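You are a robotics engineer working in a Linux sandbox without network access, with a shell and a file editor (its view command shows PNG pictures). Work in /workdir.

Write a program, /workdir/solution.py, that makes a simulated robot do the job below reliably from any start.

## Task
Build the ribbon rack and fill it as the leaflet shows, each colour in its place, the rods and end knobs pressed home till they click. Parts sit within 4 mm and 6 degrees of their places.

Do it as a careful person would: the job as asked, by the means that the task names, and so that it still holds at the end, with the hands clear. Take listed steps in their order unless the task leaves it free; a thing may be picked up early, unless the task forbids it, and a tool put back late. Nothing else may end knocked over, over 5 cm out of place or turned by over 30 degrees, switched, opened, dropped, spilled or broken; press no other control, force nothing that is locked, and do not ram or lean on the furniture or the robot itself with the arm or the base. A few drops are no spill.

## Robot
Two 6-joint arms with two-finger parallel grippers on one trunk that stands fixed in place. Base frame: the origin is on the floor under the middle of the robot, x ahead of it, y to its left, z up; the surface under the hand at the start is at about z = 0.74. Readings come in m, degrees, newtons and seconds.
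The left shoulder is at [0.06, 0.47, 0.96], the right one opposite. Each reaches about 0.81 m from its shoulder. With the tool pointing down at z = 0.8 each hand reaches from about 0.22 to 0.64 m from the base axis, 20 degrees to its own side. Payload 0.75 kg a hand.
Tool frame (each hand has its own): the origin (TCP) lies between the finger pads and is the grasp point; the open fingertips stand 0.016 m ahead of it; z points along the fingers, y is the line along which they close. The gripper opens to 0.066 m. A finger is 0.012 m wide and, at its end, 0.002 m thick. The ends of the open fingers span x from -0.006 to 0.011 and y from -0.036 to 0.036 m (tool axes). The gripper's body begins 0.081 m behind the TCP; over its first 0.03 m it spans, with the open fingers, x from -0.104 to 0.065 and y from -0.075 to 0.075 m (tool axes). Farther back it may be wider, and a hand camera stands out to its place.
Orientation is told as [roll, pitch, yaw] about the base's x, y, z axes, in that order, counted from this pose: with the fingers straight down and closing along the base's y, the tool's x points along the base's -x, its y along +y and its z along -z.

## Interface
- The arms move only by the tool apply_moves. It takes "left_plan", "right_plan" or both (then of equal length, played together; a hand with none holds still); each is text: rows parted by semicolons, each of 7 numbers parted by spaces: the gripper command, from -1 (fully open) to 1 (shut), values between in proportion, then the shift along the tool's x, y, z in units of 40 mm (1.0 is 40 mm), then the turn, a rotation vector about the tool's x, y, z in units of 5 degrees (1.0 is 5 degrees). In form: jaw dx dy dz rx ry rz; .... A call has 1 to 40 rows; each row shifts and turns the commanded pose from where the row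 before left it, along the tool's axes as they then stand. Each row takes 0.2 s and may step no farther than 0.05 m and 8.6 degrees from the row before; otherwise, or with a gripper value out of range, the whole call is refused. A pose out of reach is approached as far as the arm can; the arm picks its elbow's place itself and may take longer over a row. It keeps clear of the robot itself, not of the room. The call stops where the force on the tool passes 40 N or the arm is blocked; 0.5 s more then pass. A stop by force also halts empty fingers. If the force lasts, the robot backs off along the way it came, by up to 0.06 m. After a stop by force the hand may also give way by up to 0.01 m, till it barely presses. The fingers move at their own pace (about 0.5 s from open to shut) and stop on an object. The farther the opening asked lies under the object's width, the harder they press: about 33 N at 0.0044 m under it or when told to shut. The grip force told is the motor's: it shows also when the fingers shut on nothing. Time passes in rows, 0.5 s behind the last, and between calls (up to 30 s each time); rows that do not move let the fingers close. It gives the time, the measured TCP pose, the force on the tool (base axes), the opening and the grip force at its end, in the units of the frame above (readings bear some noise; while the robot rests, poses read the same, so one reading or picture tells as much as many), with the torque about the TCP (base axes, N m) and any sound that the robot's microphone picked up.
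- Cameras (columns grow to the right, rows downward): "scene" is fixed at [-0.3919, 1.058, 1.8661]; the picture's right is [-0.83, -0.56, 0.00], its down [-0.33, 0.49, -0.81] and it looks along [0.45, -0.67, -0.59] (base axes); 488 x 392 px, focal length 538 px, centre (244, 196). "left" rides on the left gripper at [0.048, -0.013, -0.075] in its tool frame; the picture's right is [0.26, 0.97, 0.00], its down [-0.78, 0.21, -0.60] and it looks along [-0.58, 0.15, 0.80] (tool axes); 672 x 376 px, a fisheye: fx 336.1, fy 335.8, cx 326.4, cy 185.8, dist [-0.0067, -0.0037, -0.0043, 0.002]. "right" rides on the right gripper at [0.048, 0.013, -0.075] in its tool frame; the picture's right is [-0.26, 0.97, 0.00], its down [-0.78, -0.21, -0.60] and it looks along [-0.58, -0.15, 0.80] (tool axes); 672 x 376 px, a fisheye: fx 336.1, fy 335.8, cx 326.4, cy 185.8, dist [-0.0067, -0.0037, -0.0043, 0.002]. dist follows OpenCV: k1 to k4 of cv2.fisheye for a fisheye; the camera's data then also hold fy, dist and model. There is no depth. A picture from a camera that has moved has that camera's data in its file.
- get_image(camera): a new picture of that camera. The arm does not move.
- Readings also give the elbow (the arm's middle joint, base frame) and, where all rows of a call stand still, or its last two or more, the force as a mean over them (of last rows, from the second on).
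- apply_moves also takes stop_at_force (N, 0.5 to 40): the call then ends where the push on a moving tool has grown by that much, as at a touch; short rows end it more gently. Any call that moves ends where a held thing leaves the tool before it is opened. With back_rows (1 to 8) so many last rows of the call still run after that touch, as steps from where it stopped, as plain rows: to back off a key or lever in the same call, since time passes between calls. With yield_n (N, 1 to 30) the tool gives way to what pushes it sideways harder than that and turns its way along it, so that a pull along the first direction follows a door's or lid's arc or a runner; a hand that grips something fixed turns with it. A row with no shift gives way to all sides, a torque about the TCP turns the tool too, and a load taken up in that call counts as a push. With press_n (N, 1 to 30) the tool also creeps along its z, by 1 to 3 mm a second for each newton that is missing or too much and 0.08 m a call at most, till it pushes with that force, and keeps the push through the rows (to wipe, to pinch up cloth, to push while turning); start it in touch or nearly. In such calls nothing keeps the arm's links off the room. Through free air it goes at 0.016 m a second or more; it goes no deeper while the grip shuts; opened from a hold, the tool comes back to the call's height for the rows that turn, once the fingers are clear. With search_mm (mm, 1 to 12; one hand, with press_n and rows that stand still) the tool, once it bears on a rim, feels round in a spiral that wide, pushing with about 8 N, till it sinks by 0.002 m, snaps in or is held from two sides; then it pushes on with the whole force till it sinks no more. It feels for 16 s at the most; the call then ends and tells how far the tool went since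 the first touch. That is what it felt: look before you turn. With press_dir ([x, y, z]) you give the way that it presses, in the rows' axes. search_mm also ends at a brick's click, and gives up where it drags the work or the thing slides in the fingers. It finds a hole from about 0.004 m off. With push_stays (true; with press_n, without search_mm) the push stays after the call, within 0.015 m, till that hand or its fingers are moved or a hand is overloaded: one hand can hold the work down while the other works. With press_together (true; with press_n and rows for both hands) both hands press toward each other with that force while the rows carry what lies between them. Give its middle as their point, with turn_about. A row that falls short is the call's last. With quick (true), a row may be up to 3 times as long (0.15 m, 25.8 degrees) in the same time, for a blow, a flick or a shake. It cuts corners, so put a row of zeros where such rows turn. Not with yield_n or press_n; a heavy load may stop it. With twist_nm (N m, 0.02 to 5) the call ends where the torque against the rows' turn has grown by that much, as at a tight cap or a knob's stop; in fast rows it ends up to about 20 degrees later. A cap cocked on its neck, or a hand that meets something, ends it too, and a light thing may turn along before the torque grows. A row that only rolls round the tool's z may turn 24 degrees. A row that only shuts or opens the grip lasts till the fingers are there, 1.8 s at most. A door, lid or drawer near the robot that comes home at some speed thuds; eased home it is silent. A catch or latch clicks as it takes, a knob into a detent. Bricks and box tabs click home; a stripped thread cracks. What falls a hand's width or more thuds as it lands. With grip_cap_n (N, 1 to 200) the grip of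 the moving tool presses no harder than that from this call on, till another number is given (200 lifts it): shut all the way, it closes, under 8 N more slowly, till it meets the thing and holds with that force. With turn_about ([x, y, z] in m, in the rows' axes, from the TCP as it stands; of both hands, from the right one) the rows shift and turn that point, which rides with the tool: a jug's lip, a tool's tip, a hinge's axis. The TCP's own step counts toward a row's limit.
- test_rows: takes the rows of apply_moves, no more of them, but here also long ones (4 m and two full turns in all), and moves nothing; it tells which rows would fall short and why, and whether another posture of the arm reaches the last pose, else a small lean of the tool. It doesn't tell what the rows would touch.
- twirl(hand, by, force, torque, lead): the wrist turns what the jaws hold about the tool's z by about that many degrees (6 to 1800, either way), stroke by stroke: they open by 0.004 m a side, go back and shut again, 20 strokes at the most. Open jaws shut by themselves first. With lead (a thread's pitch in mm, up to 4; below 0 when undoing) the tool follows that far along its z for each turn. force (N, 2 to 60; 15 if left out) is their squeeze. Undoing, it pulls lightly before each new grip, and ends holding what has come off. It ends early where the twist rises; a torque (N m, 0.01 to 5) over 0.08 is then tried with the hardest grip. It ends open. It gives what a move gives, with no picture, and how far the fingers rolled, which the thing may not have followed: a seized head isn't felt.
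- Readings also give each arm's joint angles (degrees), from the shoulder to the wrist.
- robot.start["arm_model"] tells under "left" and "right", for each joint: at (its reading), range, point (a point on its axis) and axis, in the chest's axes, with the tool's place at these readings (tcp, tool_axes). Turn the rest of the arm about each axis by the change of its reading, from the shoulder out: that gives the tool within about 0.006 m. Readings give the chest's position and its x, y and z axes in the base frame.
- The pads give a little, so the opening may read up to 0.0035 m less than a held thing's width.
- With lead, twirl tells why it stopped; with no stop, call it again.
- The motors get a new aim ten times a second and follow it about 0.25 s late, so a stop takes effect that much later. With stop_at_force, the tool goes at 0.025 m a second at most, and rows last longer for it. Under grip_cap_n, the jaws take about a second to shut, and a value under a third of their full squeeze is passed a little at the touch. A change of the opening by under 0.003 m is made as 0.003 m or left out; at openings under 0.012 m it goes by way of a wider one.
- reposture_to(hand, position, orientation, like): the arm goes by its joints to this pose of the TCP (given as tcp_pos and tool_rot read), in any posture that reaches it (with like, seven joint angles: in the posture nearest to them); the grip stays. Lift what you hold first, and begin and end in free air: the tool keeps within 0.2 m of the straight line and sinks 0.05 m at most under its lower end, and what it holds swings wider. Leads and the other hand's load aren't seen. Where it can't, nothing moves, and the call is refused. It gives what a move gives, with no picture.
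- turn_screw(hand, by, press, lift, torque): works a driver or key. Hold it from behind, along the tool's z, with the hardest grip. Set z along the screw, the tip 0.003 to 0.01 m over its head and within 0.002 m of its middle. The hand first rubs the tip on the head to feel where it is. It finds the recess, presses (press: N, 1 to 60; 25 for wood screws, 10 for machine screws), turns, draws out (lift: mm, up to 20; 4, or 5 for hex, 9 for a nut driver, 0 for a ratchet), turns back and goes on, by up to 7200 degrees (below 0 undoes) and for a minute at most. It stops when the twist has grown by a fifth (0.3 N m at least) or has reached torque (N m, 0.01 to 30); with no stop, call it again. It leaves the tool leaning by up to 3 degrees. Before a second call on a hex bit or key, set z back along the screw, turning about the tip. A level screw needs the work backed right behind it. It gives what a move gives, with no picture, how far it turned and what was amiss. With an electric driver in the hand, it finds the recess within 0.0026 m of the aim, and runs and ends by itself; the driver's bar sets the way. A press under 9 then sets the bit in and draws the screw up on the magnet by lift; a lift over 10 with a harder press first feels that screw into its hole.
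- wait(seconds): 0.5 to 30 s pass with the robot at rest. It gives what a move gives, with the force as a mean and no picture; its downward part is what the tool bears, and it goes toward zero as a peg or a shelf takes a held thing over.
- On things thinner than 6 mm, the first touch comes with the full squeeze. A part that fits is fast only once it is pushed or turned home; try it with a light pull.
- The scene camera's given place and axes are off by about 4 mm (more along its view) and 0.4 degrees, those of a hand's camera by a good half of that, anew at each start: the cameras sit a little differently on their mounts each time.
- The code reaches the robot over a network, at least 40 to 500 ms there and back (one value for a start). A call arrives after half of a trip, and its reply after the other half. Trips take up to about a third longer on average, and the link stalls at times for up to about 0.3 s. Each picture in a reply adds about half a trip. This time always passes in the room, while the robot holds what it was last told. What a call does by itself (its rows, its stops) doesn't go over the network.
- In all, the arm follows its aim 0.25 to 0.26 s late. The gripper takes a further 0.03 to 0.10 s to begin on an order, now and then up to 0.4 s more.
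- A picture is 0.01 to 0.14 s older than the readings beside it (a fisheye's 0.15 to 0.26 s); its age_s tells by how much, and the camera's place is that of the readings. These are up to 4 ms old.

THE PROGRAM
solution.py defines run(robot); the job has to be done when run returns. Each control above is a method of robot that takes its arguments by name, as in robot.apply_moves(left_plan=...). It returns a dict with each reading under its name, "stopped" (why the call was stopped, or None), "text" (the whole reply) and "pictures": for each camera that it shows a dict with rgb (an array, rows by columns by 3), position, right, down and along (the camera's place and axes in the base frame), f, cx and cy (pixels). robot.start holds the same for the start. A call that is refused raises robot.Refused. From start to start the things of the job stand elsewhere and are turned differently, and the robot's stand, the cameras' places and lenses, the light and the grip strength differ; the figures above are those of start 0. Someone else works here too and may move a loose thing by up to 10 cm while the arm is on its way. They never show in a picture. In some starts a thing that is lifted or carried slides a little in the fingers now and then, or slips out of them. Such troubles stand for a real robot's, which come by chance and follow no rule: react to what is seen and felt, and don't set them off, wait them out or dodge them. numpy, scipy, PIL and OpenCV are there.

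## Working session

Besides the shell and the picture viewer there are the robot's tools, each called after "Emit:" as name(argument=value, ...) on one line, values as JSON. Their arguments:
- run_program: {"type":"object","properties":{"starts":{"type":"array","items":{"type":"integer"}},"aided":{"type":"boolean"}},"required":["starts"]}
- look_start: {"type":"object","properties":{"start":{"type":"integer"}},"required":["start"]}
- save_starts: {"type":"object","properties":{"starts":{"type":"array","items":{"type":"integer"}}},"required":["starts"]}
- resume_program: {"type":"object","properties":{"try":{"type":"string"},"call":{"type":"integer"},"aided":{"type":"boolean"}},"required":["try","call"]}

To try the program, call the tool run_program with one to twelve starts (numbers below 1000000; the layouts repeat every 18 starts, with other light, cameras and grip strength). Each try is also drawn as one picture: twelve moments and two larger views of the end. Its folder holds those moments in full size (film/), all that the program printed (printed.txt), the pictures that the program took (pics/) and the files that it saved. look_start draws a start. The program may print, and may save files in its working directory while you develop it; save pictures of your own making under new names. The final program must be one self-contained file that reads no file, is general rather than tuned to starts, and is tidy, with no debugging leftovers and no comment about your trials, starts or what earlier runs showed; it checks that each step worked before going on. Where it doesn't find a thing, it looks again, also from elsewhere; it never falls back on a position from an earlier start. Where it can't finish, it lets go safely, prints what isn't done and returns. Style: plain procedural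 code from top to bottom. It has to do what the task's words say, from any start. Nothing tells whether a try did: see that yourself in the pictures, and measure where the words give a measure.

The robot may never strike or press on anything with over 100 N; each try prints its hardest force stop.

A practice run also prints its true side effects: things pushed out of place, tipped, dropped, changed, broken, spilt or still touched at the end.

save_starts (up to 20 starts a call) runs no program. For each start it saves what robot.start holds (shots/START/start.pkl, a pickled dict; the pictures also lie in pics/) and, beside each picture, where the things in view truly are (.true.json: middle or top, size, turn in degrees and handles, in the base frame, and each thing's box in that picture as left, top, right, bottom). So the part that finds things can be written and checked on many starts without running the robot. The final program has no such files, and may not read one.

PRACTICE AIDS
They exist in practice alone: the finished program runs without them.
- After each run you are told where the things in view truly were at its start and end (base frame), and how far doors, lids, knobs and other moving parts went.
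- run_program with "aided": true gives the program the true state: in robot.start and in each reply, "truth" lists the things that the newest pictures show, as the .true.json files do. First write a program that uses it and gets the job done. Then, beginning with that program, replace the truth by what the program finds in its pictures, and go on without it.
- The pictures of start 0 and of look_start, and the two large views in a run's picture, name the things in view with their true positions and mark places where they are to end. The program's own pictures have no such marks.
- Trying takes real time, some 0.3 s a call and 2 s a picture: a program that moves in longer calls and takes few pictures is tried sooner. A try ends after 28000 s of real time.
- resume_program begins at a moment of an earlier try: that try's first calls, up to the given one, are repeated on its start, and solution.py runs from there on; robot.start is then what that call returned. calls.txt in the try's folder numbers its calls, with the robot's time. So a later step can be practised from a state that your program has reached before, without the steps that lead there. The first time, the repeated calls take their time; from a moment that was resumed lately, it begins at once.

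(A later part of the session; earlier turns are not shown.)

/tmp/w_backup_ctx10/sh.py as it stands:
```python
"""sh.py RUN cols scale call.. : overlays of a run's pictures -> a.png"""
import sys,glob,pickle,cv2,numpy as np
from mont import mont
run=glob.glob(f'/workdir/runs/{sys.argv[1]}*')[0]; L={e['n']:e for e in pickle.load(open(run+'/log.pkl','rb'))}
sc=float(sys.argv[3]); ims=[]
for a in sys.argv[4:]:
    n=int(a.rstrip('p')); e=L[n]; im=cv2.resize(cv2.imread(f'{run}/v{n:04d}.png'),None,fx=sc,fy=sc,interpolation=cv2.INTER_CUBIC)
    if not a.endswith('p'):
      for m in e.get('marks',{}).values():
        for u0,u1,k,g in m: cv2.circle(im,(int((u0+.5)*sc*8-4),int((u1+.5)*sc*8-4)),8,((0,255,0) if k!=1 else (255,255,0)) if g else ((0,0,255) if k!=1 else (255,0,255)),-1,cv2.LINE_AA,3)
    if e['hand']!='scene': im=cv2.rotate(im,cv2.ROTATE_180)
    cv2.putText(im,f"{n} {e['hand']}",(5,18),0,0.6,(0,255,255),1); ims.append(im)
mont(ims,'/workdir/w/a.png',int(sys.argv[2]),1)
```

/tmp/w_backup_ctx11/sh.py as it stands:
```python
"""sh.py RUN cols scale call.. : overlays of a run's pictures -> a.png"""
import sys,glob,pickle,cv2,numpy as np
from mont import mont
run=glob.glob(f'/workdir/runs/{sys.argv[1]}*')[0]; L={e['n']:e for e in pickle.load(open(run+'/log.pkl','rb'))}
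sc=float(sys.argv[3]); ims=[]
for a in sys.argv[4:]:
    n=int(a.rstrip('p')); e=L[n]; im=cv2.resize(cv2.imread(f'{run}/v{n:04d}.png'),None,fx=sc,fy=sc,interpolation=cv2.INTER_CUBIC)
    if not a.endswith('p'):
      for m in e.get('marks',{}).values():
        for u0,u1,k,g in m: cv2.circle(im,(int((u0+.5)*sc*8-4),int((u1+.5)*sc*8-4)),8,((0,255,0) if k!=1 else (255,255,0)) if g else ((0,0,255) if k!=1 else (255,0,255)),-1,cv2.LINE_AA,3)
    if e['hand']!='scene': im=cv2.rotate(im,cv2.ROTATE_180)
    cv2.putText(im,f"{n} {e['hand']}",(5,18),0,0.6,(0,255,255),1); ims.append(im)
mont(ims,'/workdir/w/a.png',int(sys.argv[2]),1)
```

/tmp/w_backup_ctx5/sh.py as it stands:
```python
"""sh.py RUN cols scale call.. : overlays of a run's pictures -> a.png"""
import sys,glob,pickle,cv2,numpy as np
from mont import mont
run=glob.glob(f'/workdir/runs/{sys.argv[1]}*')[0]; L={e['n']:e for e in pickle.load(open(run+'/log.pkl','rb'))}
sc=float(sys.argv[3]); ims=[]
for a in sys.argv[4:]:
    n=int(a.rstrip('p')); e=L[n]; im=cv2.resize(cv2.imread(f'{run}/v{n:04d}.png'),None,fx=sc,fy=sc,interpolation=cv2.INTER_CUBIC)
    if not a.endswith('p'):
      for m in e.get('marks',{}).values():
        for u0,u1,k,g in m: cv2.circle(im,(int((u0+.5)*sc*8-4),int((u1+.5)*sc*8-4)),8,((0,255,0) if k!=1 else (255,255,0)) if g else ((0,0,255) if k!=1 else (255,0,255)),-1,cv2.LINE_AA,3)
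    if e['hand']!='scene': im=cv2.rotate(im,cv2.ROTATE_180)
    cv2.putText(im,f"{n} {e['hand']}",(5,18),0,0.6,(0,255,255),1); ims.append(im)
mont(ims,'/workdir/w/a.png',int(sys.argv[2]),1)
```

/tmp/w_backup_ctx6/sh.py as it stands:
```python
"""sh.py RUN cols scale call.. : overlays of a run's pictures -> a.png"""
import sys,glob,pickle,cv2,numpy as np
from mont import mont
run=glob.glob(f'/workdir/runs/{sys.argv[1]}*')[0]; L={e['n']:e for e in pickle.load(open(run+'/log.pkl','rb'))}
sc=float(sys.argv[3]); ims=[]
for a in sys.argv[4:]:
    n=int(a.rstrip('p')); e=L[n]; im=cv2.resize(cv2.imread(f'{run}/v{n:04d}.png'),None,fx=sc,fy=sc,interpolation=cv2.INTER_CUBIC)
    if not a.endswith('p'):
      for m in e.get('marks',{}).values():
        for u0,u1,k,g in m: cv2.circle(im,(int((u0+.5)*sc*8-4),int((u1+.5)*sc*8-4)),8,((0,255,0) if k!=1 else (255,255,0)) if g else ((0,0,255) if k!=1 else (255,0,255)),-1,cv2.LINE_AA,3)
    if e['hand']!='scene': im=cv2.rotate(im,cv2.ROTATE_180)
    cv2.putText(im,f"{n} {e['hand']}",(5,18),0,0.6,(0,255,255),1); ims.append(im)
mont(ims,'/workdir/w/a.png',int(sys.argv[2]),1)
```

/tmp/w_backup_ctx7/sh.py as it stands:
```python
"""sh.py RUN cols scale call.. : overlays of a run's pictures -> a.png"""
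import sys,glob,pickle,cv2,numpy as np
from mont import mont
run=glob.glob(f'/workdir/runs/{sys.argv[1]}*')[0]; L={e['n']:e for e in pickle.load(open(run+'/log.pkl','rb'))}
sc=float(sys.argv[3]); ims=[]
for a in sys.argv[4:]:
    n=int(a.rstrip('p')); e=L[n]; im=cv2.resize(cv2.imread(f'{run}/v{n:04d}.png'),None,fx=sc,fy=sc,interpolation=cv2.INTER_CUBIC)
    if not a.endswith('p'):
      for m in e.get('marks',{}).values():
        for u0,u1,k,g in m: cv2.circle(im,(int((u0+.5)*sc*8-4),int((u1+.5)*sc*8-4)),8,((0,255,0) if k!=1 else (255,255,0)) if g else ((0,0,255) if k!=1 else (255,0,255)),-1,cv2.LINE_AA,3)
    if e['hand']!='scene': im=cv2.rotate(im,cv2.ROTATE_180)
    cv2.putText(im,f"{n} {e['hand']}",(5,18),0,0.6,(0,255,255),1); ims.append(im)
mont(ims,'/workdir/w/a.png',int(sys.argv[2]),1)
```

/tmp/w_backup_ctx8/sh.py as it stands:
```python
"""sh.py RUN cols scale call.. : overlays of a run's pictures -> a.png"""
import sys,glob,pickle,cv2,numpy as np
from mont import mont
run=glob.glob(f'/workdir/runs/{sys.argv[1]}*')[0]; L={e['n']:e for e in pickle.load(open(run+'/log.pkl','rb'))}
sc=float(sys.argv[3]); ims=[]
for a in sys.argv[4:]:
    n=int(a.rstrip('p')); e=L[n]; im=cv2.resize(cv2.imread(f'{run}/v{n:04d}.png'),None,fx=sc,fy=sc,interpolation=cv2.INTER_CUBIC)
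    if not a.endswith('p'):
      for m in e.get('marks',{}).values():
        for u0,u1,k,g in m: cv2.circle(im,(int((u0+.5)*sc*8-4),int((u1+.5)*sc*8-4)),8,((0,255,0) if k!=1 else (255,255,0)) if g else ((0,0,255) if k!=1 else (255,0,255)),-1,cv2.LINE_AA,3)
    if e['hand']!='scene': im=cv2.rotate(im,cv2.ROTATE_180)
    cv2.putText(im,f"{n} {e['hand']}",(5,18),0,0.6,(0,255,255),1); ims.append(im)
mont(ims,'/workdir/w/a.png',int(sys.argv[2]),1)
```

Emit:
run_program(starts=[252,260,261,262,267,269,271,274,277,281,283,286])

```text
start 252: the program ran to its end; ended at 1022 s after 589 calls; force stops 0; side effects: none; picture: runs/029_start252/film.png
truly, at the start (base frame, m): rack base middle [0.453, -0.111, 0.754], turned -103.0 degrees; rack upright middle [0.458, 0.303, 0.828], turned -3.0 degrees; ribbon spool middle [0.446, -0.364, 0.774], turned -3.0 degrees; ribbon spool middle [0.541, -0.425, 0.774], turned -3.0 degrees; ribbon spool middle [0.348, -0.359, 0.774], turned -3.0 degrees; ribbon spool middle [0.546, -0.313, 0.774], turned -3.0 degrees; ribbon spool middle [0.44, -0.476, 0.774], turned -3.0 degrees; ribbon spool middle [0.345, -0.415, 0.774], turned -3.0 degrees; ribbon spool middle [0.544, -0.369, 0.774], turned -3.0 degrees; ribbon spool middle [0.342, -0.471, 0.774], turned -3.0 degrees; ribbon spool middle [0.449, -0.308, 0.774], turned -3.0 degrees; ribbon spool middle [0.538, -0.481, 0.774], turned -3.0 degrees; ribbon spool middle [0.351, -0.303, 0.774], turned -3.0 degrees; ribbon spool middle [0.443, -0.42, 0.774], turned -3.0 degrees; guide bar middle [0.335, 0.163, 0.766], turned -132.0 degrees; long rod middle [0.572, 0.183, 0.762], turned -3.0 degrees
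truly, at the end (base frame, m): rack base middle [0.399, -0.061, 0.754], turned -99.0 degrees; rack upright middle [0.425, 0.01, 0.828], turned -9.0 degrees; ribbon spool middle [0.35, -0.006, 0.808], turned 170.0 degrees; ribbon spool middle [0.347, -0.024, 0.807], turned 171.0 degrees; ribbon spool middle [0.344, -0.041, 0.807], turned 171.0 degrees; ribbon spool middle [0.342, -0.059, 0.807], turned -10.0 degrees; ribbon spool middle [0.338, -0.077, 0.806], turned -9.0 degrees; ribbon spool middle [0.42, -0.017, 0.842], turned 171.0 degrees; ribbon spool middle [0.412, -0.07, 0.842], turned -9.0 degrees; ribbon spool middle [0.416, -0.052, 0.842], turned -8.0 degrees; ribbon spool middle [0.418, -0.034, 0.842], turned -9.0 degrees; ribbon spool middle [0.487, -0.065, 0.877], turned -7.0 degrees; ribbon spool middle [0.489, -0.047, 0.877], turned 172.0 degrees; ribbon spool middle [0.491, -0.029, 0.877], turned -9.0 degrees; guide bar middle [0.294, -0.055, 0.776], turned -98.0 degrees; end knob middle [0.336, -0.099, 0.808], turned -10.0 degrees
The rack is built and filled.
calls 589 real 1377

start 260: the program ran to its end; ended at 1081 s after 615 calls; force stops 0; side effects: none; picture: runs/029_start260/film.png
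truly, at the start (base frame, m): rack base middle [0.461, -0.036, 0.754], turned -73.0 degrees; rack upright middle [0.457, 0.393, 0.828], turned -12.0 degrees; ribbon spool middle [0.449, -0.324, 0.774], turned 5.0 degrees; ribbon spool middle [0.552, -0.37, 0.774], turned 5.0 degrees; ribbon spool middle [0.352, -0.333, 0.774], turned 5.0 degrees; ribbon spool middle [0.542, -0.259, 0.774], turned 5.0 degrees; ribbon spool middle [0.46, -0.435, 0.774], turned 5.0 degrees; ribbon spool middle [0.357, -0.389, 0.774], turned 5.0 degrees; ribbon spool middle [0.547, -0.314, 0.774], turned 5.0 degrees; ribbon spool middle [0.362, -0.444, 0.774], turned 5.0 degrees; ribbon spool middle [0.444, -0.268, 0.774], turned 5.0 degrees; ribbon spool middle [0.557, -0.426, 0.774], turned 5.0 degrees; ribbon spool middle [0.347, -0.277, 0.774], turned 5.0 degrees; ribbon spool middle [0.455, -0.379, 0.774], turned 5.0 degrees; guide bar middle [0.303, 0.325, 0.763], turned 54.0 degrees; long rod middle [0.55, 0.257, 0.762], turned -12.0 degrees
truly, at the end (base frame, m): rack base middle [0.414, -0.049, 0.754], turned -96.0 degrees; rack upright middle [0.436, 0.023, 0.828], turned -6.0 degrees; ribbon spool middle [0.363, 0.004, 0.808], turned 173.0 degrees; ribbon spool middle [0.36, -0.014, 0.807], turned -6.0 degrees; ribbon spool middle [0.358, -0.031, 0.807], turned -6.0 degrees; ribbon spool middle [0.356, -0.049, 0.807], turned -6.0 degrees; ribbon spool middle [0.355, -0.067, 0.806], turned -6.0 degrees; ribbon spool middle [0.434, -0.004, 0.842], turned 174.0 degrees; ribbon spool middle [0.428, -0.058, 0.842], turned 174.0 degrees; ribbon spool middle [0.429, -0.04, 0.842], turned -6.0 degrees; ribbon spool middle [0.432, -0.022, 0.842], turned 174.0 degrees; ribbon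 spool middle [0.501, -0.048, 0.877], turned 174.0 degrees; ribbon spool middle [0.504, -0.03, 0.877], turned 174.0 degrees; ribbon spool middle [0.505, -0.012, 0.877], turned -6.0 degrees; guide bar middle [0.308, -0.048, 0.776], turned 84.0 degrees; end knob middle [0.353, -0.089, 0.808], turned 170.0 degrees
bar: the left hand has not got where it should
The rack is built and filled.
calls 615 real 1420

start 261: the program ran to its end; ended at 1183 s after 623 calls; force stops 0; side effects: none; picture: runs/029_start261/film.png
truly, at the start (base frame, m): rack base middle [0.471, -0.061, 0.754], turned -88.0 degrees; rack upright middle [0.467, 0.356, 0.828], turned -2.0 degrees; ribbon spool middle [0.455, -0.313, 0.774], turned 5.0 degrees; ribbon spool middle [0.558, -0.359, 0.774], turned 5.0 degrees; ribbon spool middle [0.357, -0.322, 0.774], turned 5.0 degrees; ribbon spool middle [0.547, -0.248, 0.774], turned 5.0 degrees; ribbon spool middle [0.465, -0.424, 0.774], turned 5.0 degrees; ribbon spool middle [0.362, -0.377, 0.774], turned 5.0 degrees; ribbon spool middle [0.552, -0.303, 0.774], turned 5.0 degrees; ribbon spool middle [0.368, -0.433, 0.774], turned 5.0 degrees; ribbon spool middle [0.45, -0.257, 0.774], turned 5.0 degrees; ribbon spool middle [0.563, -0.415, 0.774], turned 5.0 degrees; ribbon spool middle [0.352, -0.266, 0.774], turned 5.0 degrees; ribbon spool middle [0.46, -0.368, 0.774], turned 5.0 degrees; guide bar middle [0.332, 0.169, 0.76], turned 118.0 degrees; long rod middle [0.582, 0.238, 0.762], turned -2.0 degrees
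truly, at the end (base frame, m): rack base middle [0.393, -0.047, 0.754], turned -98.0 degrees; rack upright middle [0.418, 0.024, 0.828], turned -8.0 degrees; ribbon spool middle [0.343, 0.007, 0.808], turned -9.0 degrees; ribbon spool middle [0.34, -0.011, 0.807], turned -8.0 degrees; ribbon spool middle [0.337, -0.029, 0.807], turned 172.0 degrees; ribbon spool middle [0.335, -0.047, 0.807], turned 172.0 degrees; ribbon spool middle [0.333, -0.065, 0.806], turned -8.0 degrees; ribbon spool middle [0.413, -0.004, 0.842], turned 172.0 degrees; ribbon spool middle [0.407, -0.058, 0.842], turned -8.0 degrees; ribbon spool middle [0.409, -0.039, 0.842], turned -8.0 degrees; ribbon spool middle [0.412, -0.022, 0.842], turned 172.0 degrees; ribbon spool middle [0.48, -0.05, 0.877], turned 172.0 degrees; ribbon spool middle [0.483, -0.032, 0.877], turned 173.0 degrees; ribbon spool middle [0.485, -0.014, 0.877], turned -8.0 degrees; guide bar middle [0.287, -0.043, 0.776], turned 82.0 degrees; end knob middle [0.33, -0.086, 0.808], turned -10.0 degrees
The rack is built and filled.
calls 623 real 1554

start 262: the program ran to its end; ended at 894 s after 576 calls; force stops 0; side effects: none; picture: runs/029_start262/film.png
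truly, at the start (base frame, m): rack base middle [0.477, -0.037, 0.754], turned -66.0 degrees; rack upright middle [0.51, 0.387, 0.828], turned 0.0 degrees; ribbon spool middle [0.484, -0.336, 0.774], turned -3.0 degrees; ribbon spool middle [0.58, -0.397, 0.774], turned -3.0 degrees; ribbon spool middle [0.386, -0.331, 0.774], turned -3.0 degrees; ribbon spool middle [0.585, -0.285, 0.774], turned -3.0 degrees; ribbon spool middle [0.479, -0.448, 0.774], turned -3.0 degrees; ribbon spool middle [0.384, -0.387, 0.774], turned -3.0 degrees; ribbon spool middle [0.582, -0.341, 0.774], turned -3.0 degrees; ribbon spool middle [0.381, -0.443, 0.774], turned -3.0 degrees; ribbon spool middle [0.487, -0.28, 0.774], turned -3.0 degrees; ribbon spool middle [0.577, -0.452, 0.774], turned -3.0 degrees; ribbon spool middle [0.389, -0.275, 0.774], turned -3.0 degrees; ribbon spool middle [0.482, -0.392, 0.774], turned -3.0 degrees; guide bar middle [0.382, 0.332, 0.766], turned -95.0 degrees; long rod middle [0.63, 0.273, 0.762], turned 0.0 degrees
truly, at the end (base frame, m): rack base middle [0.42, -0.035, 0.754], turned -97.0 degrees; rack upright middle [0.445, 0.036, 0.828], turned -7.0 degrees; ribbon spool middle [0.37, 0.019, 0.807], turned -8.0 degrees; ribbon spool middle [0.367, 0.002, 0.807], turned -7.0 degrees; ribbon spool middle [0.365, -0.016, 0.807], turned 173.0 degrees; ribbon spool middle [0.363, -0.034, 0.807], turned -8.0 degrees; ribbon spool middle [0.36, -0.052, 0.806], turned -7.0 degrees; ribbon spool middle [0.442, 0.01, 0.842], turned 172.0 degrees; ribbon spool middle [0.434, -0.044, 0.842], turned -7.0 degrees; ribbon spool middle [0.437, -0.026, 0.842], turned -8.0 degrees; ribbon spool middle [0.439, -0.008, 0.842], turned 172.0 degrees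; ribbon spool middle [0.508, -0.038, 0.877], turned -7.0 degrees; ribbon spool middle [0.51, -0.02, 0.877], turned -8.0 degrees; ribbon spool middle [0.512, -0.002, 0.877], turned -7.0 degrees; guide bar middle [0.315, -0.031, 0.776], turned 83.0 degrees; end knob middle [0.358, -0.074, 0.808], turned 163.0 degrees
The rack is built and filled.
calls 576 real 1241

start 267: the program ran to its end; ended at 1227 s after 565 calls; force stops 0; side effects: none; picture: runs/029_start267/film.png
truly, at the start (base frame, m): rack base middle [0.428, -0.127, 0.754], turned -89.0 degrees; rack upright middle [0.434, 0.275, 0.828], turned 11.0 degrees; ribbon spool middle [0.453, -0.402, 0.774], turned -8.0 degrees; ribbon spool middle [0.542, -0.471, 0.774], turned -8.0 degrees; ribbon spool middle [0.356, -0.389, 0.774], turned -8.0 degrees; ribbon spool middle [0.558, -0.36, 0.774], turned -8.0 degrees; ribbon spool middle [0.438, -0.513, 0.774], turned -8.0 degrees; ribbon spool middle [0.348, -0.444, 0.774], turned -8.0 degrees; ribbon spool middle [0.55, -0.416, 0.774], turned -8.0 degrees; ribbon spool middle [0.341, -0.5, 0.774], turned -8.0 degrees; ribbon spool middle [0.461, -0.347, 0.774], turned -8.0 degrees; ribbon spool middle [0.535, -0.527, 0.774], turned -8.0 degrees; ribbon spool middle [0.364, -0.333, 0.774], turned -8.0 degrees; ribbon spool middle [0.445, -0.458, 0.774], turned -8.0 degrees; guide bar middle [0.33, 0.059, 0.76], turned 141.0 degrees; long rod middle [0.573, 0.186, 0.762], turned 11.0 degrees
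truly, at the end (base frame, m): rack base middle [0.373, -0.119, 0.754], turned -94.0 degrees; rack upright middle [0.393, -0.047, 0.828], turned -4.0 degrees; ribbon spool middle [0.32, -0.068, 0.808], turned 175.0 degrees; ribbon spool middle [0.318, -0.086, 0.807], turned -4.0 degrees; ribbon spool middle [0.317, -0.104, 0.807], turned -4.0 degrees; ribbon spool middle [0.316, -0.122, 0.807], turned -4.0 degrees; ribbon spool middle [0.314, -0.14, 0.806], turned -4.0 degrees; ribbon spool middle [0.391, -0.074, 0.843], turned 176.0 degrees; ribbon spool middle [0.388, -0.128, 0.842], turned 176.0 degrees; ribbon spool middle [0.389, -0.11, 0.842], turned -4.0 degrees; ribbon spool middle [0.39, -0.092, 0.842], turned 176.0 degrees; ribbon spool middle [0.461, -0.116, 0.877], turned -4.0 degrees; ribbon spool middle [0.462, -0.098, 0.877], turned -4.0 degrees; ribbon spool middle [0.463, -0.079, 0.878], turned 176.0 degrees; guide bar middle [0.342, 0.019, 0.753], turned 172.0 degrees; long rod middle [0.317, -0.099, 0.809], turned -7.0 degrees
base: no hand reaches the base's slot
rod 1: the rod 1 is not where it was
rod 2: the rod 2 is not where it was
rod 3: the rod 3 is not where it was
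knob 1: the knob 1 is not where it was
knob 1: the knob 1 is not where it was
knob 1: the knob 1 is not where it was
knob 1: the knob 1 is not where it was
knob 1: the knob 1 is not where it was
knob 1: the knob 1 is not where it was
Given up: the knob 1 would not go in.
Not done: knob 1, knob 2, knob 3, bar
calls 565 real 1438

start 269: the program ran to its end; ended at 1052 s after 605 calls; force stops 0; side effects: none; picture: runs/029_start269/film.png
truly, at the start (base frame, m): rack base middle [0.392, -0.192, 0.754], turned -176.0 degrees; rack upright middle [0.402, 0.241, 0.828], turned -3.0 degrees; ribbon spool middle [0.402, -0.476, 0.774], turned -4.0 degrees; ribbon spool middle [0.496, -0.539, 0.774], turned -4.0 degrees; ribbon spool middle [0.305, -0.469, 0.774], turned -4.0 degrees; ribbon spool middle [0.504, -0.427, 0.774], turned -4.0 degrees; ribbon spool middle [0.394, -0.588, 0.774], turned -4.0 degrees; ribbon spool middle [0.301, -0.525, 0.774], turned -4.0 degrees; ribbon spool middle [0.5, -0.483, 0.774], turned -4.0 degrees; ribbon spool middle [0.297, -0.581, 0.774], turned -4.0 degrees; ribbon spool middle [0.406, -0.42, 0.774], turned -4.0 degrees; ribbon spool middle [0.492, -0.595, 0.774], turned -4.0 degrees; ribbon spool middle [0.308, -0.413, 0.774], turned -4.0 degrees; ribbon spool middle [0.398, -0.532, 0.774], turned -4.0 degrees; guide bar middle [0.283, 0.128, 0.768], turned -93.0 degrees; long rod middle [0.515, 0.121, 0.762], turned -3.0 degrees
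truly, at the end (base frame, m): rack base middle [0.367, -0.12, 0.754], turned -99.0 degrees; rack upright middle [0.394, -0.049, 0.828], turned -9.0 degrees; ribbon spool middle [0.319, -0.063, 0.807], turned 170.0 degrees; ribbon spool middle [0.315, -0.082, 0.807], turned -10.0 degrees; ribbon spool middle [0.312, -0.099, 0.807], turned 170.0 degrees; ribbon spool middle [0.31, -0.118, 0.807], turned 170.0 degrees; ribbon spool middle [0.307, -0.136, 0.806], turned -8.0 degrees; ribbon spool middle [0.39, -0.075, 0.842], turned -9.0 degrees; ribbon spool middle [0.382, -0.13, 0.842], turned 171.0 degrees; ribbon spool middle [0.383, -0.111, 0.842], turned 171.0 degrees; ribbon spool middle [0.387, -0.093, 0.842], turned 171.0 degrees; ribbon spool middle [0.455, -0.124, 0.877], turned 171.0 degrees; ribbon spool middle [0.457, -0.106, 0.877], turned 172.0 degrees; ribbon spool middle [0.461, -0.088, 0.877], turned -9.0 degrees; guide bar middle [0.262, -0.113, 0.776], turned -99.0 degrees; end knob middle [0.304, -0.157, 0.808], turned 173.0 degrees
The rack is built and filled.
calls 605 real 1459

start 271: the program ran to its end; ended at 965 s after 616 calls; force stops 0; side effects: none; picture: runs/029_start271/film.png
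truly, at the start (base frame, m): rack base middle [0.507, -0.037, 0.754], turned -100.0 degrees; rack upright middle [0.481, 0.385, 0.828], turned -4.0 degrees; ribbon spool middle [0.482, -0.292, 0.774], turned -7.0 degrees; ribbon spool middle [0.572, -0.36, 0.774], turned -7.0 degrees; ribbon spool middle [0.384, -0.28, 0.774], turned -7.0 degrees; ribbon spool middle [0.586, -0.249, 0.774], turned -7.0 degrees; ribbon spool middle [0.467, -0.403, 0.774], turned -7.0 degrees; ribbon spool middle [0.377, -0.335, 0.774], turned -7.0 degrees; ribbon spool middle [0.579, -0.305, 0.774], turned -7.0 degrees; ribbon spool middle [0.37, -0.391, 0.774], turned -7.0 degrees; ribbon spool middle [0.489, -0.237, 0.774], turned -7.0 degrees; ribbon spool middle [0.564, -0.416, 0.774], turned -7.0 degrees; ribbon spool middle [0.392, -0.224, 0.774], turned -7.0 degrees; ribbon spool middle [0.474, -0.348, 0.774], turned -7.0 degrees; guide bar middle [0.362, 0.272, 0.768], turned -94.0 degrees; long rod middle [0.593, 0.264, 0.762], turned -4.0 degrees
truly, at the end (base frame, m): rack base middle [0.406, -0.049, 0.754], turned -98.0 degrees; rack upright middle [0.432, 0.021, 0.828], turned -8.0 degrees; ribbon spool middle [0.357, 0.006, 0.807], turned -9.0 degrees; ribbon spool middle [0.355, -0.011, 0.807], turned 171.0 degrees; ribbon spool middle [0.351, -0.029, 0.807], turned -9.0 degrees; ribbon spool middle [0.349, -0.047, 0.807], turned 171.0 degrees; ribbon spool middle [0.347, -0.067, 0.806], turned -8.0 degrees; ribbon spool middle [0.428, -0.006, 0.842], turned 171.0 degrees; ribbon spool middle [0.419, -0.061, 0.842], turned 171.0 degrees; ribbon spool middle [0.423, -0.042, 0.842], turned -8.0 degrees; ribbon spool middle [0.425, -0.024, 0.842], turned -9.0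 degrees; ribbon spool middle [0.494, -0.053, 0.877], turned -8.0 degrees; ribbon spool middle [0.496, -0.035, 0.877], turned -9.0 degrees; ribbon spool middle [0.499, -0.018, 0.877], turned 171.0 degrees; guide bar middle [0.301, -0.044, 0.776], turned -98.0 degrees; end knob middle [0.343, -0.087, 0.808], turned 180.0 degrees
The rack is built and filled.
calls 616 real 1363

start 274: the program ran to its end; ended at 1006 s after 638 calls; force stops 0; side effects: none; picture: runs/029_start274/film.png
truly, at the start (base frame, m): rack base middle [0.475, -0.083, 0.754], turned -91.0 degrees; rack upright middle [0.516, 0.37, 0.828], turned 0.0 degrees; ribbon spool middle [0.487, -0.324, 0.774], turned -8.0 degrees; ribbon spool middle [0.577, -0.392, 0.774], turned -8.0 degrees; ribbon spool middle [0.39, -0.311, 0.774], turned -8.0 degrees; ribbon spool middle [0.592, -0.281, 0.774], turned -8.0 degrees; ribbon spool middle [0.472, -0.435, 0.774], turned -8.0 degrees; ribbon spool middle [0.383, -0.366, 0.774], turned -8.0 degrees; ribbon spool middle [0.584, -0.336, 0.774], turned -8.0 degrees; ribbon spool middle [0.375, -0.422, 0.774], turned -8.0 degrees; ribbon spool middle [0.495, -0.268, 0.774], turned -8.0 degrees; ribbon spool middle [0.57, -0.447, 0.774], turned -8.0 degrees; ribbon spool middle [0.397, -0.255, 0.774], turned -8.0 degrees; ribbon spool middle [0.48, -0.379, 0.774], turned -8.0 degrees; guide bar middle [0.355, 0.213, 0.763], turned -75.0 degrees; long rod middle [0.636, 0.256, 0.762], turned 0.0 degrees
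truly, at the end (base frame, m): rack base middle [0.425, -0.061, 0.754], turned -96.0 degrees; rack upright middle [0.448, 0.011, 0.828], turned -6.0 degrees; ribbon spool middle [0.374, -0.007, 0.808], turned -7.0 degrees; ribbon spool middle [0.371, -0.025, 0.807], turned 174.0 degrees; ribbon spool middle [0.37, -0.043, 0.807], turned -6.0 degrees; ribbon spool middle [0.368, -0.061, 0.807], turned 174.0 degrees; ribbon spool middle [0.367, -0.08, 0.806], turned -6.0 degrees; ribbon spool middle [0.446, -0.016, 0.842], turned 174.0 degrees; ribbon spool middle [0.439, -0.071, 0.842], turned 174.0 degrees; ribbon spool middle [0.442, -0.052, 0.842], turned -6.0 degrees; ribbon spool middle [0.443, -0.034, 0.842], turned -6.0 degrees; ribbon spool middle [0.512, -0.06, 0.877], turned -6.0 degrees; ribbon spool middle [0.514, -0.042, 0.877], turned 174.0 degrees; ribbon spool middle [0.516, -0.024, 0.878], turned -6.0 degrees; guide bar middle [0.32, -0.059, 0.776], turned 84.0 degrees; end knob middle [0.364, -0.101, 0.808], turned -8.0 degrees
bar: the bar is not where it was
The rack is built and filled.
calls 638 real 1424

start 277: the program ran to its end; ended at 957 s after 592 calls; force stops 0; side effects: none; picture: runs/029_start277/film.png
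truly, at the start (base frame, m): rack base middle [0.439, -0.089, 0.754], turned -92.0 degrees; rack upright middle [0.447, 0.315, 0.828], turned -3.0 degrees; ribbon spool middle [0.437, -0.386, 0.774], turned -1.0 degrees; ribbon spool middle [0.534, -0.444, 0.774], turned -1.0 degrees; ribbon spool middle [0.339, -0.384, 0.774], turned -1.0 degrees; ribbon spool middle [0.536, -0.332, 0.774], turned -1.0 degrees; ribbon spool middle [0.435, -0.498, 0.774], turned -1.0 degrees; ribbon spool middle [0.338, -0.44, 0.774], turned -1.0 degrees; ribbon spool middle [0.535, -0.388, 0.774], turned -1.0 degrees; ribbon spool middle [0.337, -0.496, 0.774], turned -1.0 degrees; ribbon spool middle [0.438, -0.33, 0.774], turned -1.0 degrees; ribbon spool middle [0.533, -0.5, 0.774], turned -1.0 degrees; ribbon spool middle [0.34, -0.328, 0.774], turned -1.0 degrees; ribbon spool middle [0.436, -0.442, 0.774], turned -1.0 degrees; guide bar middle [0.329, 0.202, 0.768], turned -93.0 degrees; long rod middle [0.56, 0.195, 0.762], turned -3.0 degrees
truly, at the end (base frame, m): rack base middle [0.398, -0.047, 0.754], turned -96.0 degrees; rack upright middle [0.421, 0.025, 0.828], turned -6.0 degrees; ribbon spool middle [0.347, 0.006, 0.808], turned 173.0 degrees; ribbon spool middle [0.345, -0.012, 0.807], turned -6.0 degrees; ribbon spool middle [0.343, -0.03, 0.807], turned -6.0 degrees; ribbon spool middle [0.34, -0.048, 0.807], turned 174.0 degrees; ribbon spool middle [0.339, -0.067, 0.806], turned -6.0 degrees; ribbon spool middle [0.418, -0.002, 0.842], turned 174.0 degrees; ribbon spool middle [0.412, -0.056, 0.842], turned 174.0 degrees; ribbon spool middle [0.414, -0.037, 0.842], turned 174.0 degrees; ribbon spool middle [0.416, -0.02, 0.842], turned 175.0 degrees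; ribbon spool middle [0.485, -0.047, 0.877], turned -6.0 degrees; ribbon spool middle [0.487, -0.029, 0.877], turned 174.0 degrees; ribbon spool middle [0.489, -0.011, 0.877], turned -6.0 degrees; guide bar middle [0.293, -0.046, 0.776], turned -96.0 degrees; end knob middle [0.337, -0.088, 0.808], turned -179.0 degrees
The rack is built and filled.
calls 592 real 1363

start 281: the program ran to its end; ended at 982 s after 617 calls; force stops 0; side effects: none; picture: runs/029_start281/film.png
truly, at the start (base frame, m): rack base middle [0.464, -0.067, 0.754], turned -98.0 degrees; rack upright middle [0.456, 0.379, 0.828], turned 1.0 degrees; ribbon spool middle [0.473, -0.308, 0.774], turned 0.0 degrees; ribbon spool middle [0.572, -0.363, 0.774], turned 0.0 degrees; ribbon spool middle [0.375, -0.308, 0.774], turned 0.0 degrees; ribbon spool middle [0.571, -0.251, 0.774], turned 0.0 degrees; ribbon spool middle [0.474, -0.42, 0.774], turned 0.0 degrees; ribbon spool middle [0.376, -0.364, 0.774], turned 0.0 degrees; ribbon spool middle [0.571, -0.307, 0.774], turned 0.0 degrees; ribbon spool middle [0.376, -0.42, 0.774], turned 0.0 degrees; ribbon spool middle [0.473, -0.252, 0.774], turned 0.0 degrees; ribbon spool middle [0.572, -0.419, 0.774], turned 0.0 degrees; ribbon spool middle [0.375, -0.252, 0.774], turned 0.0 degrees; ribbon spool middle [0.474, -0.364, 0.774], turned 0.0 degrees; guide bar middle [0.329, 0.199, 0.763], turned -39.0 degrees; long rod middle [0.577, 0.267, 0.762], turned 1.0 degrees
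truly, at the end (base frame, m): rack base middle [0.392, -0.044, 0.754], turned -95.0 degrees; rack upright middle [0.412, 0.029, 0.828], turned -5.0 degrees; ribbon spool middle [0.339, 0.008, 0.807], turned -5.0 degrees; ribbon spool middle [0.337, -0.01, 0.807], turned -5.0 degrees; ribbon spool middle [0.335, -0.028, 0.807], turned 175.0 degrees; ribbon spool middle [0.334, -0.046, 0.807], turned -6.0 degrees; ribbon spool middle [0.332, -0.064, 0.806], turned -5.0 degrees; ribbon spool middle [0.409, 0.001, 0.842], turned 175.0 degrees; ribbon spool middle [0.405, -0.053, 0.842], turned -5.0 degrees; ribbon spool middle [0.408, -0.035, 0.842], turned -5.0 degrees; ribbon spool middle [0.409, -0.017, 0.842], turned 175.0 degrees; ribbon spool middle [0.478, -0.042, 0.877], turned -5.0 degrees; ribbon spool middle [0.48, -0.024, 0.877], turned -5.0 degrees; ribbon spool middle [0.481, -0.006, 0.877], turned -5.0 degrees; guide bar middle [0.286, -0.045, 0.776], turned 86.0 degrees; end knob middle [0.331, -0.086, 0.808], turned -6.0 degrees
The rack is built and filled.
calls 617 real 1414

start 283: the program ran to its end; ended at 1031 s after 609 calls; force stops 0; side effects: none; picture: runs/029_start283/film.png
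truly, at the start (base frame, m): rack base middle [0.49, 0.012, 0.754], turned -66.0 degrees; rack upright middle [0.52, 0.423, 0.828], turned -3.0 degrees; ribbon spool middle [0.488, -0.273, 0.774], turned -2.0 degrees; ribbon spool middle [0.585, -0.332, 0.774], turned -2.0 degrees; ribbon spool middle [0.39, -0.27, 0.774], turned -2.0 degrees; ribbon spool middle [0.588, -0.22, 0.774], turned -2.0 degrees; ribbon spool middle [0.485, -0.385, 0.774], turned -2.0 degrees; ribbon spool middle [0.389, -0.326, 0.774], turned -2.0 degrees; ribbon spool middle [0.586, -0.276, 0.774], turned -2.0 degrees; ribbon spool middle [0.387, -0.382, 0.774], turned -2.0 degrees; ribbon spool middle [0.49, -0.217, 0.774], turned -2.0 degrees; ribbon spool middle [0.583, -0.388, 0.774], turned -2.0 degrees; ribbon spool middle [0.392, -0.214, 0.774], turned -2.0 degrees; ribbon spool middle [0.487, -0.329, 0.774], turned -2.0 degrees; guide bar middle [0.403, 0.308, 0.768], turned -93.0 degrees; long rod middle [0.634, 0.303, 0.762], turned -3.0 degrees
truly, at the end (base frame, m): rack base middle [0.442, -0.031, 0.754], turned -93.0 degrees; rack upright middle [0.461, 0.042, 0.828], turned -3.0 degrees; ribbon spool middle [0.388, 0.019, 0.808], turned -4.0 degrees; ribbon spool middle [0.386, 0.001, 0.807], turned -3.0 degrees; ribbon spool middle [0.386, -0.017, 0.807], turned 177.0 degrees; ribbon spool middle [0.385, -0.035, 0.807], turned -3.0 degrees; ribbon spool middle [0.385, -0.053, 0.806], turned -3.0 degrees; ribbon spool middle [0.46, 0.015, 0.842], turned 177.0 degrees; ribbon spool middle [0.457, -0.039, 0.842], turned 177.0 degrees; ribbon spool middle [0.458, -0.021, 0.842], turned -3.0 degrees; ribbon spool middle [0.458, -0.003, 0.842], turned 177.0 degrees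; ribbon spool middle [0.53, -0.025, 0.877], turned -3.0 degrees; ribbon spool middle [0.531, -0.007, 0.877], turned 177.0 degrees; ribbon spool middle [0.531, 0.011, 0.877], turned -3.0 degrees; guide bar middle [0.337, -0.036, 0.776], turned 88.0 degrees; end knob middle [0.383, -0.075, 0.808], turned -7.0 degrees
The rack is built and filled.
calls 609 real 1374

start 286: the program ran to its end; ended at 1173 s after 638 calls; force stops 0; side effects: none; picture: runs/029_start286/film.png
truly, at the start (base frame, m): rack base middle [0.402, -0.153, 0.754], turned 96.0 degrees; rack upright middle [0.405, 0.249, 0.828], turned 3.0 degrees; ribbon spool middle [0.4, -0.428, 0.774], turned 4.0 degrees; ribbon spool middle [0.502, -0.477, 0.774], turned 4.0 degrees; ribbon spool middle [0.302, -0.436, 0.774], turned 4.0 degrees; ribbon spool middle [0.493, -0.365, 0.774], turned 4.0 degrees; ribbon spool middle [0.408, -0.54, 0.774], turned 4.0 degrees; ribbon spool middle [0.306, -0.492, 0.774], turned 4.0 degrees; ribbon spool middle [0.497, -0.421, 0.774], turned 4.0 degrees; ribbon spool middle [0.31, -0.547, 0.774], turned 4.0 degrees; ribbon spool middle [0.395, -0.373, 0.774], turned 4.0 degrees; ribbon spool middle [0.506, -0.533, 0.774], turned 4.0 degrees; ribbon spool middle [0.298, -0.38, 0.774], turned 4.0 degrees; ribbon spool middle [0.404, -0.484, 0.774], turned 4.0 degrees; guide bar middle [0.3, 0.123, 0.768], turned -87.0 degrees; long rod middle [0.531, 0.141, 0.762], turned 3.0 degrees
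truly, at the end (base frame, m): rack base middle [0.366, -0.111, 0.754], turned -99.0 degrees; rack upright middle [0.393, -0.041, 0.828], turned -9.0 degrees; ribbon spool middle [0.317, -0.054, 0.808], turned 171.0 degrees; ribbon spool middle [0.314, -0.072, 0.807], turned -9.0 degrees; ribbon spool middle [0.311, -0.091, 0.807], turned 171.0 degrees; ribbon spool middle [0.308, -0.109, 0.807], turned -9.0 degrees; ribbon spool middle [0.306, -0.127, 0.806], turned -9.0 degrees; ribbon spool middle [0.388, -0.067, 0.842], turned -9.0 degrees; ribbon spool middle [0.379, -0.121, 0.842], turned 171.0 degrees; ribbon spool middle [0.382, -0.103, 0.842], turned -9.0 degrees; ribbon spool middle [0.385, -0.085, 0.842], turned 171.0 degrees; ribbon spool middle [0.454, -0.117, 0.877], turned 171.0 degrees; ribbon spool middle [0.457, -0.099, 0.877], turned 171.0 degrees; ribbon spool middle [0.46, -0.08, 0.877], turned -9.0 degrees; guide bar middle [0.261, -0.104, 0.776], turned -99.0 degrees; end knob middle [0.302, -0.148, 0.808], turned 176.0 degrees
The rack is built and filled.
calls 638 real 1549
```

```bash
cd /workdir/w; L=$(ls -d ../runs/029_start267*)/log.txt; grep -B3 -E "TROUBLE" $L | cut -c1-210 | sed -E 's/ (s[0-9]+):[0-9.\/]+//g' | grep -v " t[0-9]* n" | head -40
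```

```text
step left rod 1 merit 0.48 G [ -0.  -3.   7. 110. 110. -30.] q [ 16.  48.  78.  38.  46. -87.]
  #86 l see mat:61/0.03 rod1:84/0.02 rod2:53/0.00 rod3:60/0.00 knob1:38/0.00 knob2:28/0.00
TROUBLE rod 1 the rod 1 is not where it was
--
  #142 l see mat:55/1.00 tray:32/0.97 base:15/0.93 up:33/1.00 rod2:87/0.66 rod3:43/0.21 knob1:48/0.02
  #144 l see mat:73/1.00 tray:32/0.97 base:14/0.93 up:21/1.00 rod2:102/0.57 rod3:37/0.00 knob1:47/0.06
TROUBLE rod 2 the rod 2 is not where it was
--
step left rod 3 merit 0.74 G [ -2.  -4.  10. 116. 113.  -5.] q [ 34.  44.  81.  13.  40. -70.]
  #203 l see mat:90/1.00 tray:21/1.00 base:10/1.00 bar:6/0.00 up:46/1.00 rod3:79/0.42 knob1:52/0.00
TROUBLE rod 3 the rod 3 is not where it was
--
step left knob 1 merit 0.73 G [ -0.   4.  12. 107. 107. -34.] q [  29.   40.   96.   52.   41. -106.]
  #469 l see mat:80/0.97 tray:20/0.95 base:24/0.96 bar:34/0.15 up:100/1.00 knob1:56/0.07 knob2:41/0.63 knob3:36/0.92
TROUBLE knob 1 the knob 1 is not where it was
--
  #489 l see mat:81/0.84 base:8/0.12 bar:75/0.07 knob1:50/0.66 knob2:32/0.72
  #489 l see try knob 1 1 [437. 105. 755. -86.  -3.  -2.] mat:81/0.84 base:8/0.12 bar:75/0.05 knob1:32/0.97 knob2:31/0.73
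TROUBLE knob 1 the knob 1 is not where it was
--
  #514 l see tray:49/1.00 base:48/0.90 up:54/0.96 knob1:20/0.70
  #515 r see mat:22/0.95 up:33/1.00 knob1:49/0.67
TROUBLE knob 1 the knob 1 is not where it was
--
  #528 l see mat:45/1.00 tray:44/1.00 base:39/1.00 up:47/1.00 knob1:19/0.89 knob2:17/0.82 knob3:14/1.00
  #529 r see knob1:48/0.73
TROUBLE knob 1 the knob 1 is not where it was
--
  #542 l see mat:47/1.00 tray:45/1.00 base:41/0.98 up:45/1.00 knob1:19/1.00 knob2:19/0.89 knob3:16/1.00
  #543 r see knob1:48/0.73
TROUBLE knob 1 the knob 1 is not where it was
--
  #558 l see mat:46/1.00 tray:44/1.00 base:40/1.00 up:46/1.00 knob1:20/0.90 knob2:17/0.88 knob3:15/1.00
  #559 r see knob1:48/0.71
TROUBLE knob 1 the knob 1 is not where it was
```

```bash
cd /workdir/w; L=$(ls -d ../runs/029_start267*)/log.txt; sed -n '/#469 /,/#531 /p' $L | cut -c1-170 | sed -E 's/ (s[0-9]+|tray|mat|up|rod[123]):[0-9.\/]+//g' | grep -v -E "^  #[0-9]+ [lr] t[0-9]* n" | head -44; python3 sh.py 029_start267 3 0.8 86 142 203 469 489 505 507 515 529
```

```text
  #469 l see base:24/0.96 bar:34/0.15 knob1:56/0.07 knob2:41/0.63 knob3:36/0.92
TROUBLE knob 1 the knob 1 is not where it was
  #473 r see base:101/0.60 knob1:12/0.08 s
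  #475 r see base:100/0.93
  #477 l see base:37/0.78 bar:54/0.02 knob1:30/0.03 knob2:26/0.65 knob3:14/0.86
  #477 l see try knob 1 5 [293.   9. 750. -89.   0.   0.] base:33/0.91 bar:54/0.02 knob1:19/0.74 knob2:26/0.65 knob3:14/0.86
  #479 l see base:93/0.75 bar:85/0.02 knob1:30/0.37 knob2:32/0.66 knob3:38/0.66 
  #479 l see try knob 1 5 [442. 106. 753.  89.  -3.   3.] base:102/0.68 bar:85/0.02 knob1:36/0.94 knob2:32/0.62 knob3:38/0.66
  #481 l see base:81/0.86 bar:66/0.03 knob1:8/1.00 knob2:16/0.88 knob3:18/0.89 s
  #481 l see try knob 1 5 [293.  19. 753.   0.   0.   0.] base:80/0.86 bar:66/0.03 knob1:24/0.58 knob2:16/0.88 knob3:18/0.89
  #483 l see base:44/0.66 bar:39/0.13 knob2:19/1.00 knob3:8/1.00
  #483 l see try knob 1 5 [439. 106. 755.  90.  -1.   1.] base:44/0.66 bar:39/0.13 knob1:30/0.97 knob2:19/1.00 knob3:8/1.00
  #485 l see base:27/0.96 bar:45/0.00 knob1:46/0.70 knob2:29/0.83 knob3:38/0.87
  #485 l see try knob 1 5 [438.  97. 759.   0.   0.  10.] base:27/0.96 bar:45/0.00 knob1:37/0.64 knob2:23/0.91 knob3:38/0.89
  #487 l see base:41/0.56 bar:32/0.12 knob2:33/0.73
  #487 l see try knob 1 5 [438. 106. 757.  90.  -2.   2.] base:41/0.56 bar:32/0.12 knob1:46/0.93 knob2:32/0.75
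step left knob 1 merit 0.68 G [  0.  12.  -8.  48. -48.  80.] q [35. 39. 95. 41. 33. 92.]
  #489 l see base:8/0.12 bar:75/0.07 knob1:50/0.66 knob2:32/0.72
  #489 l see try knob 1 1 [437. 105. 755. -86.  -3.  -2.] base:8/0.12 bar:75/0.05 knob1:32/0.97 knob2:31/0.73
TROUBLE knob 1 the knob 1 is not where it was
  #493 r see base:102/0.77 knob1:8/1.00 s6
  #495 r see base:101/0.92
  #497 r see try base 1 [ 376. -119.  768.    0.   -0.   -4.] base:100/0.76 knob1:9/1.00 s3
  #499 l see try base 1 [ 376. -119.  768.    0.   -0.   -4.] base:135/0.93 bar:26/0.04 knob1:18/0.94 knob2:16/1.00 knob3:16/1.00 s1:
  #501 l see base:59/0.61 bar:49/0.02 knob1:22/0.95 knob2:21/0.90 knob3:16/0.50
  #501 l see try knob 1 5 [438. 104. 759.   0.   0. -50.] base:59/0.63 bar:48/0.02 knob1:24/0.46 knob2:21/0.86 knob3:16/0.56 
  #503 l see base:36/0.78 bar:37/0.11 knob1:40/0.70 knob2:28/0.85 knob3:40/0.93
  #503 l see try knob 1 5 [442.  98. 755. -90.   0.   0.] base:36/0.81 bar:37/0.11 knob1:32/0.65 knob2:27/0.89 knob3:40/0.90
step left knob 1 merit 0.71 G [ -0. -12.   8. -89.  89.  54.] q [ 38.  39.  92.  27.  34. 106.]
  #505 l see base:5/0.00 bar:73/0.08 knob1:33/0.95 knob2:19/0.67
  #505 l see try knob 1 1 [437. 106. 755.  93.  -4.   1.] base:5/0.00 bar:73/0.08 knob1:50/0.80 knob2:20/0.65
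  #507 l see base:6/0.00 bar:114/0.08 knob1:34/1.00 knob2:34/0.70
  #507 l see try knob 1 1 [437. 106. 757.  94.  -5.   1.] base:6/0.00 bar:114/0.08 knob1:48/0.65 knob2:34/0.70
  #511 l see base:13/0.00 bar:118/0.04 knob1:19/1.00 knob2:39/0.90
step left knob 1 merit 1 G [ -0. -11.   9. -89.  89.  54.] q [ 37.  35.  92.  28.  40. 104.]
step right knob 1 merit 0.85 G [-10.   4.   6.  95.  66.  21.] q [ 40.  22.  98.  90.  46. -87.]
  #514 l see base:48/0.90 knob1:20/0.70
  #515 r see knob1:49/0.67
TROUBLE knob 1 the knob 1 is not where it was
  #519 r see base:102/0.85
  #521 r see base:104/0.94
  #523 r see try base 1 [ 376. -119.  768.    0.   -0.   -4.] base:100/0.76 s4:
  #525 l see try base 1 [ 376. -119.  768.    0.   -0.   -4.] base:114/0.95 bar:26/0.04 knob1:20/0.90 knob2:16/0.94 knob3:16/1.00
step left knob 1 merit 1 G [ -0. -11.   9. -88.  88.  55.] q [62. 17. 67.  0. 88. -0.]
```

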